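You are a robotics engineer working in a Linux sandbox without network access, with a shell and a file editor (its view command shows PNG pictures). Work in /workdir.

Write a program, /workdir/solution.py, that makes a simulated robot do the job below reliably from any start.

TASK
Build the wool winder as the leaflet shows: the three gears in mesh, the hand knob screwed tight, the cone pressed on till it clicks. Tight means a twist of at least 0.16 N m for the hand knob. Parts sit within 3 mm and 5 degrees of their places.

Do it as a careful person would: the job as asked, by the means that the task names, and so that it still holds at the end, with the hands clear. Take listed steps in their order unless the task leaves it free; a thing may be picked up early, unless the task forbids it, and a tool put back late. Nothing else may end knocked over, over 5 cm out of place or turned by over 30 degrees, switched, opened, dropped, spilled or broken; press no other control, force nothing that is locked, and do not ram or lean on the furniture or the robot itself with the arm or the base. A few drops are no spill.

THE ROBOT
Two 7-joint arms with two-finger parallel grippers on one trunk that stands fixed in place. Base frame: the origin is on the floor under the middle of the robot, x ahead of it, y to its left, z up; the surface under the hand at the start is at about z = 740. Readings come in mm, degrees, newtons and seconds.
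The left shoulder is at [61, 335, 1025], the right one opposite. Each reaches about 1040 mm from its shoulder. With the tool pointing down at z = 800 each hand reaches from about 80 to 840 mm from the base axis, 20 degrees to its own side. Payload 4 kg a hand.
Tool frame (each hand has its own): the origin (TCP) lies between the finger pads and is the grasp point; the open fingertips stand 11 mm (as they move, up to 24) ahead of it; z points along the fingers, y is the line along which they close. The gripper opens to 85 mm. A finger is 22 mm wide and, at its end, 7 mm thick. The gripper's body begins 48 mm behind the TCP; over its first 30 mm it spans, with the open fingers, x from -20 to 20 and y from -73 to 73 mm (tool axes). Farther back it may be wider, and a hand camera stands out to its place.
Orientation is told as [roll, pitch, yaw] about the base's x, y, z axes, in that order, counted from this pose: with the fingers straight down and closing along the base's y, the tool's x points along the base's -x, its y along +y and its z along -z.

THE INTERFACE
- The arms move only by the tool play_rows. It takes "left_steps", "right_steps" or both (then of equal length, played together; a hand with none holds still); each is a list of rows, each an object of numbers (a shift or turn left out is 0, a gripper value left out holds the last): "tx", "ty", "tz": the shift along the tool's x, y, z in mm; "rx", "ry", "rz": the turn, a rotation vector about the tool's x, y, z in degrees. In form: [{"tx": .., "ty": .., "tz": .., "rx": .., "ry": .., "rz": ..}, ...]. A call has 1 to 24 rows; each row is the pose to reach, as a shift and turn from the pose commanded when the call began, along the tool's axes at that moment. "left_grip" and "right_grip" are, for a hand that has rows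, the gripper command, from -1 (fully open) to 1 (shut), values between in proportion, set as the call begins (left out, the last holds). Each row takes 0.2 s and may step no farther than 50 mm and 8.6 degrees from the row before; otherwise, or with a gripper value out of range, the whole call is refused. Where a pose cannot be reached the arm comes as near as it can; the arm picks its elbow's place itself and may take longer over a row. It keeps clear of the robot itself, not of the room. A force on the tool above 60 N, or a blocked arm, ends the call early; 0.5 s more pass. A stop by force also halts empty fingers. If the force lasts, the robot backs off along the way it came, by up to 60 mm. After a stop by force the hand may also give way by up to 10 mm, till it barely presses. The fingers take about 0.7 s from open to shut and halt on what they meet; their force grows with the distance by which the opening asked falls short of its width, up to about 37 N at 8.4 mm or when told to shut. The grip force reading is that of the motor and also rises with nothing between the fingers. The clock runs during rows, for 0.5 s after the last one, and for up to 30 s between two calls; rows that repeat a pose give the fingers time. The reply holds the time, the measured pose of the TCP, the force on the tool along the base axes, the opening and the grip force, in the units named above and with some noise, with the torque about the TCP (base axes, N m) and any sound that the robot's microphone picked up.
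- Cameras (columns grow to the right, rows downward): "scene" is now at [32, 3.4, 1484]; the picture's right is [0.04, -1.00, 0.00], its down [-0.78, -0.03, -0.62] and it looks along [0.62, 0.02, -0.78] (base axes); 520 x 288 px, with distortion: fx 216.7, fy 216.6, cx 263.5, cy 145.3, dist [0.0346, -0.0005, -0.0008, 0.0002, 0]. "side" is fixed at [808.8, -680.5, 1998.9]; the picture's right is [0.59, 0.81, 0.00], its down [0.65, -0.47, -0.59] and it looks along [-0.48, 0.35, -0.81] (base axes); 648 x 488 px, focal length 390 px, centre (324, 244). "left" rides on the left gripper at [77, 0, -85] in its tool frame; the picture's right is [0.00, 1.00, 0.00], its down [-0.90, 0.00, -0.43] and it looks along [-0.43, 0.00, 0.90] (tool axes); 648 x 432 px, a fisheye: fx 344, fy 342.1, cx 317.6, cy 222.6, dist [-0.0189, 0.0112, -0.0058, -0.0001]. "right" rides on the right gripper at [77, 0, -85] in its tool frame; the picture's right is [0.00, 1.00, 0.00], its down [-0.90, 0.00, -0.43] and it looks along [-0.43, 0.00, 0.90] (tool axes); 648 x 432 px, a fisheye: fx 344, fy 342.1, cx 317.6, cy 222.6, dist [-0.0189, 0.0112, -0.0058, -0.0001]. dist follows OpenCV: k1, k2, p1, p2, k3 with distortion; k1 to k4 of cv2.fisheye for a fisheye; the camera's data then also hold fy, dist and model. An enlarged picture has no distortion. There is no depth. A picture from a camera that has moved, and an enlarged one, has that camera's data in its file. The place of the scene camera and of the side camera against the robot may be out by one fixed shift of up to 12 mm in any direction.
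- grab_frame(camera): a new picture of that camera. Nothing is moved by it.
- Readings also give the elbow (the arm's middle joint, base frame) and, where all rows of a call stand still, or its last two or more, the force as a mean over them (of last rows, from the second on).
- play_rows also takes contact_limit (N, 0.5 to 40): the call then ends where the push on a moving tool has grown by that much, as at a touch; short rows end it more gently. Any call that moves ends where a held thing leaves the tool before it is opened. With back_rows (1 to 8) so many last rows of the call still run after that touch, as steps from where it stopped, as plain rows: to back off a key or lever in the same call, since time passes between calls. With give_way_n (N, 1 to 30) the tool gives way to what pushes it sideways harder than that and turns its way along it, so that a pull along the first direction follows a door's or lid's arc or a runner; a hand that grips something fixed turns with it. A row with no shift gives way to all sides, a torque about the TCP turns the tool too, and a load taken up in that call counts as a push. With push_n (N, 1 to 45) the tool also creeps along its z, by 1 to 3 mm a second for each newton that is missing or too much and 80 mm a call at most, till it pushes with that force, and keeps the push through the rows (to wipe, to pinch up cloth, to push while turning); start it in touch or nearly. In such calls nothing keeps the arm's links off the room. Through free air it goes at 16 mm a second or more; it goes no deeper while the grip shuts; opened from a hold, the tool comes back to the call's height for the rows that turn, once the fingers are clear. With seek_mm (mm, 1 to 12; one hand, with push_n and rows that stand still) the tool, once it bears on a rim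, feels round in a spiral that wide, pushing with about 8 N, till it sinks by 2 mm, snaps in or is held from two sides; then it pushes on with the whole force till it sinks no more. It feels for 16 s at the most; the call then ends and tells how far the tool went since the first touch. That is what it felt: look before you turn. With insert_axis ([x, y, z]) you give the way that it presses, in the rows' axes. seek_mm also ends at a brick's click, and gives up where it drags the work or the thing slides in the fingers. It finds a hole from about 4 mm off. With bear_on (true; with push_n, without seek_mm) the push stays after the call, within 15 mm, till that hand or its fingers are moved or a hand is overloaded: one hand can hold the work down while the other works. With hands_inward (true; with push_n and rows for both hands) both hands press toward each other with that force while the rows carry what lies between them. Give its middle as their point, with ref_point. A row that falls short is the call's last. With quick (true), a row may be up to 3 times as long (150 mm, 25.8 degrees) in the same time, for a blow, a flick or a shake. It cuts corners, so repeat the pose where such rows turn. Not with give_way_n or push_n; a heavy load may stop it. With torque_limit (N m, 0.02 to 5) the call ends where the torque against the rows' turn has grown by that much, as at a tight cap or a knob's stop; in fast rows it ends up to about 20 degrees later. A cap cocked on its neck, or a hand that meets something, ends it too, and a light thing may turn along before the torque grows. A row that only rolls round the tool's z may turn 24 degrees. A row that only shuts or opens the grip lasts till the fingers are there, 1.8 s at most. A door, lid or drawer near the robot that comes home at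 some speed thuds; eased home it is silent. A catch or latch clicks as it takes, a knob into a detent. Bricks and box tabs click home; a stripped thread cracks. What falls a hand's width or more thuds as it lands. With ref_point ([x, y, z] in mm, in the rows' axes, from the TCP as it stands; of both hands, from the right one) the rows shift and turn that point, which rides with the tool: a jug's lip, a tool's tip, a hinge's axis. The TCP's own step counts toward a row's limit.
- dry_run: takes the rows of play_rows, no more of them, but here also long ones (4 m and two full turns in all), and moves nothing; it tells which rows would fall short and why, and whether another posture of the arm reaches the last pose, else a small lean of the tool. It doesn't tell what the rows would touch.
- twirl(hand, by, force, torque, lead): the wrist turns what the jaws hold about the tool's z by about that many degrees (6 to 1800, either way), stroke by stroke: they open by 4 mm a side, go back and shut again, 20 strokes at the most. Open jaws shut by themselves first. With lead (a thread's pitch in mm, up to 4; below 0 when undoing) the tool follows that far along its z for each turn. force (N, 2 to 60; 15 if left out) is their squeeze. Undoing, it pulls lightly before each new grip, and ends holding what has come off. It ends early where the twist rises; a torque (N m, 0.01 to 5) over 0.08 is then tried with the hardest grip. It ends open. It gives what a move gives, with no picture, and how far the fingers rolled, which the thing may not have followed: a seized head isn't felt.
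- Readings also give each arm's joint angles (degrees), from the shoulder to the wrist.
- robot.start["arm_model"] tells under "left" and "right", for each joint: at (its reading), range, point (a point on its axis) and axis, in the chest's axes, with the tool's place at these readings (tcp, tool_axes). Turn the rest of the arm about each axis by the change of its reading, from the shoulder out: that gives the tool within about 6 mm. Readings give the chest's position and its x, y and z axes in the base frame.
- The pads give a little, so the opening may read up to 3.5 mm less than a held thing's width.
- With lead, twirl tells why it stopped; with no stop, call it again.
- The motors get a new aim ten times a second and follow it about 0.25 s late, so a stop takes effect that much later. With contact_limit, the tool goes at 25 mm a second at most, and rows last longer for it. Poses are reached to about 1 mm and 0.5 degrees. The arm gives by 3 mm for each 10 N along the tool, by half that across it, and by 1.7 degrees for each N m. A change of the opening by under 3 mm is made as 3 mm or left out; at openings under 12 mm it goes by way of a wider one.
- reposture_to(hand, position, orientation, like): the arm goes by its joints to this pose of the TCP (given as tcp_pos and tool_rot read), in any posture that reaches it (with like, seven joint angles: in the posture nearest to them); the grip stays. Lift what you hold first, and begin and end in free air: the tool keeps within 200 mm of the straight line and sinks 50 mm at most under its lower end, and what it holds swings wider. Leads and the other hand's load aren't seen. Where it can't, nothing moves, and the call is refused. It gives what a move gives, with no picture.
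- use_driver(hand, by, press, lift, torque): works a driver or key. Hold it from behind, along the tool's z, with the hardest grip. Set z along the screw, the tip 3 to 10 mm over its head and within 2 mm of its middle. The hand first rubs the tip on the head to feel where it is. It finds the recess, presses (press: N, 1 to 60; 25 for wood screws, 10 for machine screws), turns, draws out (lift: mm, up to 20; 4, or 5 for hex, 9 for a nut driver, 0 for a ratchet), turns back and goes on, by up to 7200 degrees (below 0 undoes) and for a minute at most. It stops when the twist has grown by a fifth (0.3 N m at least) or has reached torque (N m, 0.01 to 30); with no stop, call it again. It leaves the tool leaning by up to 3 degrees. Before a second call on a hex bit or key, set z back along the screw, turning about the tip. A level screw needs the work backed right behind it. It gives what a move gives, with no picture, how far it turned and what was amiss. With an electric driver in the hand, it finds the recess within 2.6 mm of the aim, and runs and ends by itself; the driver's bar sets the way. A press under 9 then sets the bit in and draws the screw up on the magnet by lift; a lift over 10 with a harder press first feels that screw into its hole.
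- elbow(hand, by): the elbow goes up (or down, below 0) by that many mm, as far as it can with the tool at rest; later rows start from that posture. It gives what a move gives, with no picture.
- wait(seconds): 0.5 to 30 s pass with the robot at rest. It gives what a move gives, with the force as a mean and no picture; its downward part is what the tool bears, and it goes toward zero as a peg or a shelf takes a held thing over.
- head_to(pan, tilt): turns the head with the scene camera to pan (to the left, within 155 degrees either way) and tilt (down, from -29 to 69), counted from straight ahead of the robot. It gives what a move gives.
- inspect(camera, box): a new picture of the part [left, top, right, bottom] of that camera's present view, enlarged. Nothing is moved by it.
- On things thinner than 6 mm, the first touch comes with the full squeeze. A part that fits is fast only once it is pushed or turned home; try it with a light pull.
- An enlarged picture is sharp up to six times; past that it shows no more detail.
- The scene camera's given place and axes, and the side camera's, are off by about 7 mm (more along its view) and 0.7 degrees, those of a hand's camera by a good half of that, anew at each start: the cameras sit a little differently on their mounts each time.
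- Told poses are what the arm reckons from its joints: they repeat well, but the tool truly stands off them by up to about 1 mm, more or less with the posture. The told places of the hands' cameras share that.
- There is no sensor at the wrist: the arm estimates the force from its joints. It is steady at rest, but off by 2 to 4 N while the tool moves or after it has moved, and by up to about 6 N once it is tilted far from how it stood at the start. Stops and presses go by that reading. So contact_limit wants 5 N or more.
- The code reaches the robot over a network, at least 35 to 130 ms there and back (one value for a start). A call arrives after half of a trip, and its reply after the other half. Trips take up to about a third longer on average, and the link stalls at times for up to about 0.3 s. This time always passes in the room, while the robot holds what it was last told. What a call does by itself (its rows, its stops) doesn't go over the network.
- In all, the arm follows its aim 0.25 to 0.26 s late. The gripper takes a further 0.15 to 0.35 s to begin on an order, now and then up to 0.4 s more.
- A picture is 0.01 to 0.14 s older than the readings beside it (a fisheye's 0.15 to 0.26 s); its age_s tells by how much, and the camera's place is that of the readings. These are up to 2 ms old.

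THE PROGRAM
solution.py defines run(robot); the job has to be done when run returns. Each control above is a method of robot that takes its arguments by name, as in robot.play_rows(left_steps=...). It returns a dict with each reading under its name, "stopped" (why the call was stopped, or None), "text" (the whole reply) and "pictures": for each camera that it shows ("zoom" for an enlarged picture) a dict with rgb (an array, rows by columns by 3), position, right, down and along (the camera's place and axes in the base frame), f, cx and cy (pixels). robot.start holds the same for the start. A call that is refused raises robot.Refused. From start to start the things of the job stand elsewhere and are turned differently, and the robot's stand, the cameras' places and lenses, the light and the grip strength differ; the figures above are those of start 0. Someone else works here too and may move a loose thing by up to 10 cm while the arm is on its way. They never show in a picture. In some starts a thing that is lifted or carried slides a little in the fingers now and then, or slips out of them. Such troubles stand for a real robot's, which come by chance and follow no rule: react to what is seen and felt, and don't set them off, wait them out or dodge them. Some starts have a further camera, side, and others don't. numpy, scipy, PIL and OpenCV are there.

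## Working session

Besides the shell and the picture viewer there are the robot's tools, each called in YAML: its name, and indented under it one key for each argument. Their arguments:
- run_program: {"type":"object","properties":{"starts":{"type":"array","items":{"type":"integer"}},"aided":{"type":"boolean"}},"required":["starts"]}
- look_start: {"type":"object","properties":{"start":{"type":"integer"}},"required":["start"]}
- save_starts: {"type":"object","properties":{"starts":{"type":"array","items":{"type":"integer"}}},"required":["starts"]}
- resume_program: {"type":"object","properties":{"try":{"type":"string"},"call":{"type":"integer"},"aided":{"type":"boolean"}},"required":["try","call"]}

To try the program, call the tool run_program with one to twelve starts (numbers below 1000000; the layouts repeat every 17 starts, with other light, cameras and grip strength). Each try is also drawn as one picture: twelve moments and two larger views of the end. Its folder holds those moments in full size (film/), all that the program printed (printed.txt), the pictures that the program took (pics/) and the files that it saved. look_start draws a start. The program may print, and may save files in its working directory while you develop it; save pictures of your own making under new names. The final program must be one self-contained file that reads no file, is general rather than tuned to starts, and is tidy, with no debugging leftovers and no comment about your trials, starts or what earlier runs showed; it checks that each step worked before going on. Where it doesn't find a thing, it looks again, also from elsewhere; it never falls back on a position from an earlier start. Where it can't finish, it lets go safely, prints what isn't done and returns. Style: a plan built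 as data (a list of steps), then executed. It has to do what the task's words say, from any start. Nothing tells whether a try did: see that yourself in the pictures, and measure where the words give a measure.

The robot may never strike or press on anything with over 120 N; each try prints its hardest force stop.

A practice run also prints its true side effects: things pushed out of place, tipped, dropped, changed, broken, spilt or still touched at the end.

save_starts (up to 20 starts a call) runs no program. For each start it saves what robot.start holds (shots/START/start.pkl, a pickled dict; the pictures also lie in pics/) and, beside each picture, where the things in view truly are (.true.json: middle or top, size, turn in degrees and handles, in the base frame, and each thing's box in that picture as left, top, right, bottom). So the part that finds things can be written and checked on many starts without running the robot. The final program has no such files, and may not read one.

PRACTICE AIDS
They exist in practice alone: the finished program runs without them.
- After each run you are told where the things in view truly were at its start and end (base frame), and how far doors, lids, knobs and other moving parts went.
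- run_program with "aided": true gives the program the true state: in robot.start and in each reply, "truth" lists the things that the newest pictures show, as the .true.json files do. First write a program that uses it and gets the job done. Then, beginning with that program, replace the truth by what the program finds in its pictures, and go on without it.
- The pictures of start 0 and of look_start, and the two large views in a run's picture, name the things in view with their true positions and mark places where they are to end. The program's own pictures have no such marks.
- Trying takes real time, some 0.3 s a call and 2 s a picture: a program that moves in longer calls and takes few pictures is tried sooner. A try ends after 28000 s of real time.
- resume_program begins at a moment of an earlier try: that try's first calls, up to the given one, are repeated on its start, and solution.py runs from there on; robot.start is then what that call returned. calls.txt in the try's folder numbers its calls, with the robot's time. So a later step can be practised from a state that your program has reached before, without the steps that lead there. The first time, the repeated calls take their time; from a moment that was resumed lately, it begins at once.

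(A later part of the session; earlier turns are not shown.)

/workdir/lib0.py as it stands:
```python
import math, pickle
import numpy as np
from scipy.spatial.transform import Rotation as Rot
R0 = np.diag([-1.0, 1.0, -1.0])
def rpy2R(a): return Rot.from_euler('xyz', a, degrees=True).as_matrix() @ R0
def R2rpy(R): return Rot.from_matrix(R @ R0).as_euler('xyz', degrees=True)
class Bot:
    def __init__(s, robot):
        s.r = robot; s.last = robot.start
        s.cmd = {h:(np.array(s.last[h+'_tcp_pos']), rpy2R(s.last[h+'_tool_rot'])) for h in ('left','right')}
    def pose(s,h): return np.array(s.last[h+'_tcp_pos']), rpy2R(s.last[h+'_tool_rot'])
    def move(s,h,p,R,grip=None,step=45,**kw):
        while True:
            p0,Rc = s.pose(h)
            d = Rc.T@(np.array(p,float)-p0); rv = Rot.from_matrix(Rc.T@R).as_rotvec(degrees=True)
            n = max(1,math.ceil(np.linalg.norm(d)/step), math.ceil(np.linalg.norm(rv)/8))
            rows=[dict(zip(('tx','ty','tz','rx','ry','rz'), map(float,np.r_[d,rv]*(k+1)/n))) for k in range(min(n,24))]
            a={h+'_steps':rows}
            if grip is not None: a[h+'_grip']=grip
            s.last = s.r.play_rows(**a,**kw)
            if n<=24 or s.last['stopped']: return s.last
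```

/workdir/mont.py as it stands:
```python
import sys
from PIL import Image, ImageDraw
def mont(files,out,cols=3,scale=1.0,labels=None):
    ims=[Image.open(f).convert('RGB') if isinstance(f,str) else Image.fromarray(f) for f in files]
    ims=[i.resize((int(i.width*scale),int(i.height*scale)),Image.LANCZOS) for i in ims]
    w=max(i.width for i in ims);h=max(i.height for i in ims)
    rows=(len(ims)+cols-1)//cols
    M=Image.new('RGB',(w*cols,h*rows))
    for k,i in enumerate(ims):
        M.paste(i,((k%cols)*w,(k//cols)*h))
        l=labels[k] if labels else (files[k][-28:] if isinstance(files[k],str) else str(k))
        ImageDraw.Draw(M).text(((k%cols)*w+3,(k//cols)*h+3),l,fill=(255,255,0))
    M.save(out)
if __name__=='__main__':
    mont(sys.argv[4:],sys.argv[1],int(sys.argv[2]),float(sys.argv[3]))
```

View /workdir/v/a.png

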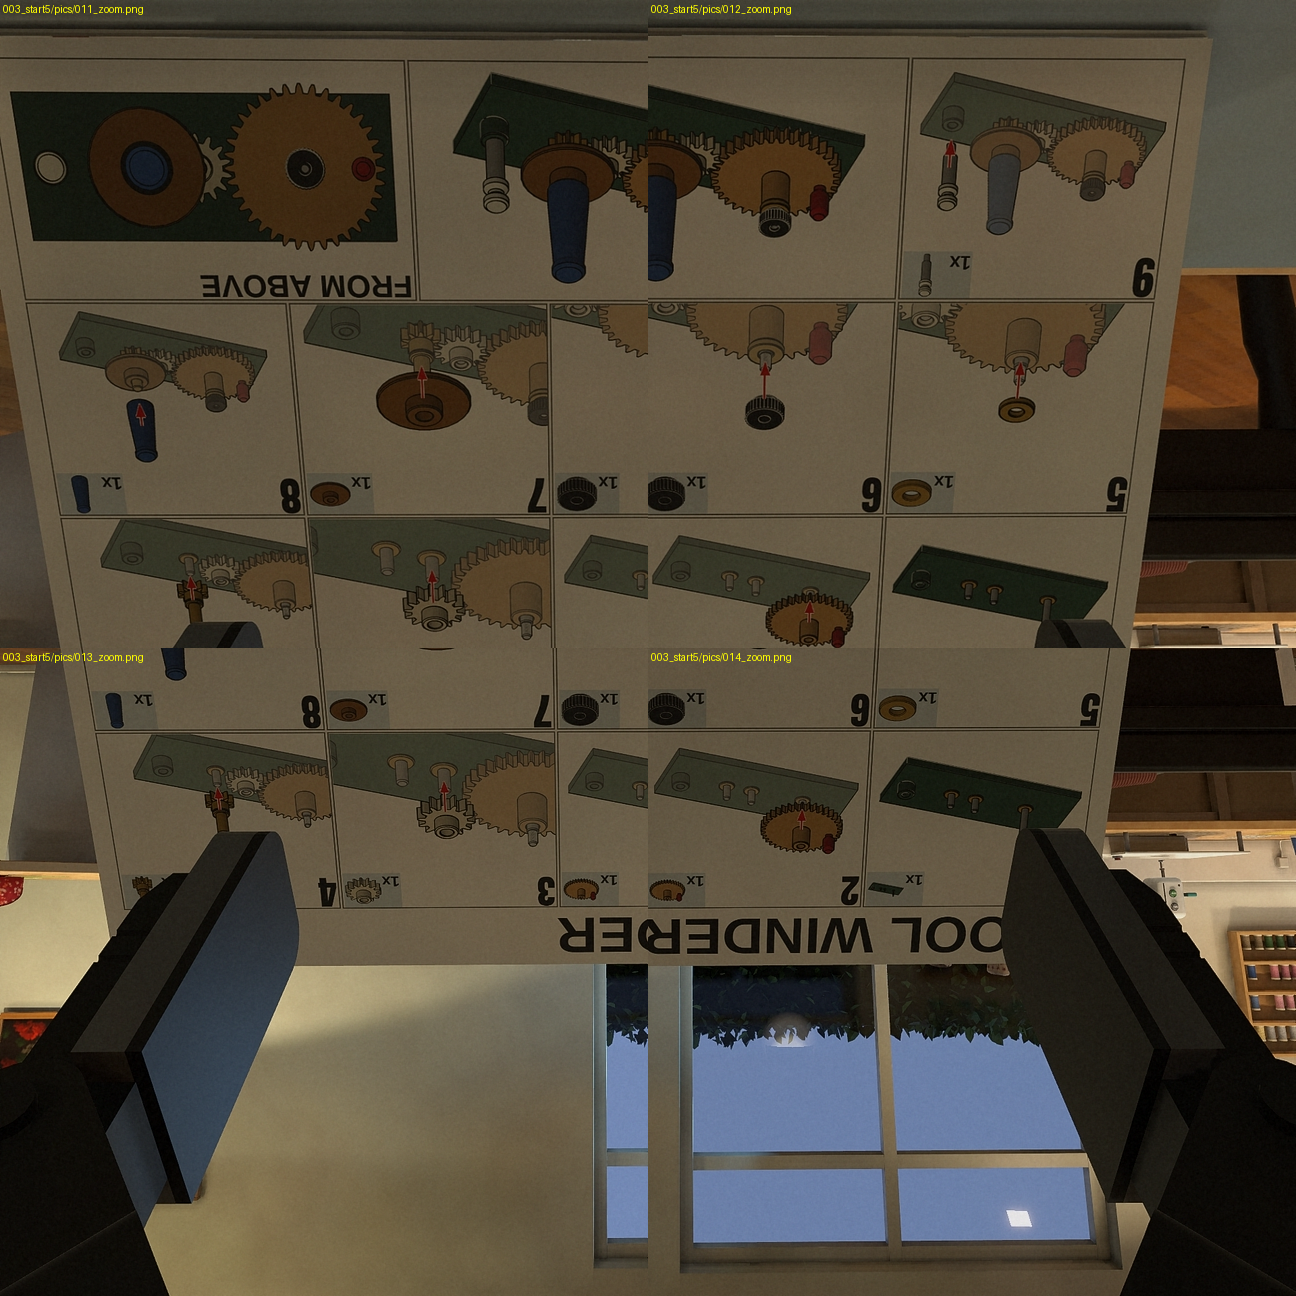

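```bash
cd /workdir; cat >> lib0.py <<'EOF'
CAMP=np.array([77.,0,-85]); CAMR=np.array([[0,1,0],[-0.9023,0,-0.4311],[-0.4311,0,0.9023]])
def fish(pic,P):
    q=np.array([pic['right'],pic['down'],pic['along']])@(np.array(P)-pic['position'])
    r=math.hypot(q[0],q[1])+1e-9; th=math.atan2(r,q[2]); k=pic['dist']
    td=th*(1+k[0]*th**2+k[1]*th**4+k[2]*th**6+k[3]*th**8)
    return np.array([pic['cx']+pic['f']*td*q[0]/r, pic['cy']+pic['fy']*td*q[1]/r])
def viewpose(P,dist,yaw,zen):
    R=rpy2R([0,-(zen-25.5),yaw])
    al=R@CAMR[2]
    return np.array(P)-al*dist-R@CAMP,R
def zoom(b,h,half,dist):
    p=b.r.start['pictures'][h]; w=half/dist*p['f']
    return b.r.inspect(camera=h,box=[p['cx']-w,p['cy']-w,p['cx']+w,p['cy']+w])
EOF
cat lib0.py > solution.py; cat >> solution.py <<'EOF'
def run(robot):
    b=Bot(robot)
    T={t['name']:t for t in robot.start['truth']}
    data=[]
    def shot(h,name,P,half,dist,yaw,zen):
        p,R=viewpose(P,dist,yaw,zen)
        b.move(h,p,R); r=b.move(h,p,R)
        z=zoom(b,h,half,dist)
        data.append(dict(name=name,hand=h,pose=b.pose(h),pic=z['pictures']['zoom'],view=(dist,yaw,zen)))
        print(name,np.round(b.pose(h)[0]-p,1),r['stopped'],r[h+'_joint angles'])
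    b.move('right',[450,-400,1100],rpy2R([0,0,0]))
    for name,half in (('large crank gear',62),('idler gear',32),('spindle gear',38)):
        P=T[name]['centre']
        for yaw,zen in ((0,0),(0,60),(70,60)):
            shot('left',name,P,half,220,yaw,zen)
    c=np.array(T['winder base']['centre']); a=math.radians(T['winder base']['yaw']); u=np.array([math.cos(a),math.sin(a),0])
    b.move('left',[600,0,1000],rpy2R([0,0,0]))
    for yaw,zen in ((0,0),(0,40),(90,20),(180,20),(90,0)):
        shot('left','base',c-[0,0,20],140,300,yaw,zen)
    b.move('left',[450,400,1100],rpy2R([0,0,90]))
    for s,half in ((-60,42),(25,42),(110,30)):
        for yaw,zen in ((0,0),(-49,62)):
            shot('right','base%d'%s,c+u*s+[0,0,0 if s<0 else -15],half,230,yaw,zen)
    b.move('right',[600,-300,1000],rpy2R([0,0,0]))
    for name,half in (('thrust ring',30),('platter',48),('yarn guide',50),('hand knob',30),('winding cone',55)):
        P=T[name]['centre']
        for yaw,zen in ((0,0),(0,60),(-90,60)):
            shot('right',name,P,half,230,yaw,zen)
    pickle.dump(data,open('data.pkl','wb'))
EOF
```

```text
(no output)
```

run_program:
  starts: [0]
  aided: true

```text
start 0: the program ran to its end; ended at 144 s after 109 calls; force stops 0; side effects: none; picture: runs/004_start0/film.png
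truly, at the start (base frame, mm): winder base middle [567.0, -51.0, 779.0], turned 41.0 degrees; large crank gear middle [701.0, 245.0, 769.0], turned 144.0 degrees; idler gear middle [555.0, 306.0, 759.0], turned 108.0 degrees; spindle gear middle [586.0, 195.0, 778.0], turned 18.0 degrees; thrust ring middle [655.0, -406.0, 757.0], turned -84.0 degrees; platter middle [650.0, -288.0, 758.0], turned 22.0 degrees; yarn guide middle [725.0, -404.0, 790.0], turned -84.0 degrees; hand knob middle [475.0, -365.0, 748.0], turned 139.0 degrees; winding cone middle [510.0, -284.0, 760.0], turned 85.0 degrees; winder parts board middle [649.0, -351.0, 752.0], turned -84.0 degrees; gear board middle [640.0, 205.0, 744.0], turned -90.0 degrees
truly, at the end (base frame, mm): winder base middle [567.0, -51.0, 779.0], turned 41.0 degrees; large crank gear middle [701.0, 245.0, 769.0], turned 144.0 degrees; idler gear middle [555.0, 306.0, 759.0], turned 108.0 degrees; spindle gear middle [586.0, 195.0, 778.0], turned 18.0 degrees; thrust ring middle [655.0, -406.0, 757.0], turned -84.0 degrees; platter middle [650.0, -288.0, 758.0], turned 22.0 degrees; yarn guide middle [725.0, -404.0, 790.0], turned -84.0 degrees; hand knob middle [475.0, -365.0, 748.0], turned 139.0 degrees; winding cone middle [510.0, -284.0, 760.0], turned 85.0 degrees; winder parts board middle [649.0, -351.0, 752.0], turned -84.0 degrees; gear board middle [640.0, 205.0, 744.0], turned -90.0 degrees; wool winder leaflet middle [915.0, -17.0, 873.0], turned -88.0 degrees
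] None [45.9, 62.0, 39.3, 58.9, 0.4, 68.2, 86.0]
idler gear [0.2 0.1 0.4] None [0.1, 59.3, -6.0, 47.9, 3.8, 98.4, 175.6]
idler gear [ 0.5  0.1 -0.3] None [27.2, 26.8, 28.8, 143.7, 24.4, -24.3, 149.6]
idler gear [ 0.1 -0.3 -0.7] None [68.3, 57.3, 62.7, 98.9, -18.6, 48.4, 101.6]
spindle gear [-0.7  0.4 -0.2] None [14.4, 67.9, 18.7, 25.5, -20.6, 113.1, 172.6]
spindle gear [-0.3 -0.1  0.2] None [50.0, 27.2, 31.7, 132.4, 2.0, -7.9, 152.8]
spindle gear [-0.2  1.   0.6] None [70.7, 64.8, 67.6, 77.4, -24.0, 68.3, 96.6]
base [ 0.3 31.7 30.7] None [32.6, 65.5, 32.1, 8.7, -35.6, 115.3, 150.4]
base [-0.5 -0.9 -0.1] None [71.7, 36.6, 37.9, 86.6, -14.7, 52.6, 145.6]
base [-0.6 -0.8 -0.4] None [52.9, 54.7, 47.1, 47.0, -41.9, 87.6, 69.9]
base [ 0.1  0.3 -0.5] None [56.5, 59.0, 64.7, 47.4, -49.4, 89.0, -14.4]
base [-0.1  0.7 -0.4] None [44.1, 42.5, 40.1, 76.0, -54.1, 71.9, 95.8]
base-60 [ 0.6 -0.5  0.6] None [6.4, 69.1, -60.0, 39.4, 37.2, 108.3, 137.9]
base-60 [-0.4  0.6 -0.8] None [39.3, 49.8, -32.9, 86.8, 58.7, 80.2, 37.2]
base25 [-14.4   1.7  -1.3] None [21.4, 76.7, -55.7, 10.1, 43.6, 115.0, 142.9]
base25 [-0.7  0.8 -0.7] None [40.9, 59.3, -32.4, 67.0, 61.3, 84.8, 47.4]
base110 [-50.3   3.4 -11.4] None [31.2, 78.2, -51.3, 1.6, 50.3, 109.1, 132.1]
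base110 [-0.6  0.6 -0.1] None [46.0, 70.7, -29.8, 36.9, 61.9, 92.3, 63.9]
thrust ring [-23.8  24.8  31.2] None [-9.4, 73.7, -61.4, 15.0, 57.4, 117.6, 175.6]
thrust ring [0.4 0.8 0.1] None [-56.3, 54.2, -68.7, 124.0, 110.3, 41.6, 96.7]
thrust ring [ 0.1 -0.3 -0.4] None [-3.1, 67.1, -53.1, 62.4, 74.8, 97.0, 42.5]
platter [-4.7 -4.6 -4.5] None [1.6, 78.6, -63.5, 6.2, 61.5, 117.5, 159.9]
platter [-0.9  0.9  0.1] None [-33.9, 48.1, -62.1, 126.3, 111.2, 46.2, 75.1]
platter [-0.3  0.3  1. ] None [13.0, 69.2, -45.4, 48.5, 66.9, 100.7, 42.8]
yarn guide [-38.4  67.4 -21.3] None [1.4, 77.0, -60.4, 3.7, 66.0, 112.0, 147.3]
yarn guide [0.4 1.  0.2] None [-52.5, 56.9, -73.0, 109.8, 96.3, 45.4, 113.6]
yarn guide [0.2 0.1 0.2] None [4.8, 72.8, -51.7, 33.6, 78.7, 103.1, 61.6]
hand knob [-0.2  0.1 -0.1] None [-32.0, 70.1, -76.1, 71.2, 51.7, 105.0, 143.2]
hand knob [18.5 -0.7  4.8] None [-61.8, 54.2, -85.9, 145.0, 100.8, 56.5, 87.3]
hand knob [ 0.2 -0.2  0.1] None [-4.9, 59.0, -59.6, 98.9, 66.6, 93.3, 11.2]
winding cone [-0.3  0.1 -0.1] None [-20.2, 70.6, -74.7, 60.6, 49.9, 107.1, 141.0]
winding cone [ 8.  -0.2  2.5] None [-38.7, 55.7, -85.8, 145.0, 104.2, 70.0, 65.8]
winding cone [ 0.5 -1.  -0.2] None [5.2, 63.4, -60.5, 82.9, 66.6, 100.8, 15.0]
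```

```bash
cd /workdir; cp runs/004_start0/data.pkl geo0.pkl; cat > t.py <<'EOF'
import pickle
from mont import mont
D=pickle.load(open('geo0.pkl','rb'))
for i,d in enumerate(D): print(i,d['name'],d['view'],d['pic']['rgb'].shape,d['pic']['f'],d['pic']['cx'],d['pic']['cy'])
import numpy as np
def g(i): return (255*(D[i]['pic']['rgb']/255.)**0.7).astype(np.uint8)
mont([g(i) for i in (0,1,3,4,6,7)],'v/a.png',2,1,labels=list('013467'))
mont([g(i) for i in (10,15,17,19)],'v/b.png',2,1,labels=['10','15','17','19'])
mont([g(i) for i in (21,24,27,30,32,34)],'v/c.png',2,1,labels=['21','24','27','30','32','34'])
EOF
python3 t.py | head -5
```

```text
0 large crank gear (220, 0, 0) (648, 648, 3) 1079.2 323.8 323.8
1 large crank gear (220, 0, 60) (648, 648, 3) 1079.2 323.8 323.8
2 large crank gear (220, 70, 60) (648, 648, 3) 1079.2 323.8 323.8
3 idler gear (220, 0, 0) (648, 648, 3) 2184.4 323.8 323.8
4 idler gear (220, 0, 60) (648, 648, 3) 2184.4 323.8 323.8
```

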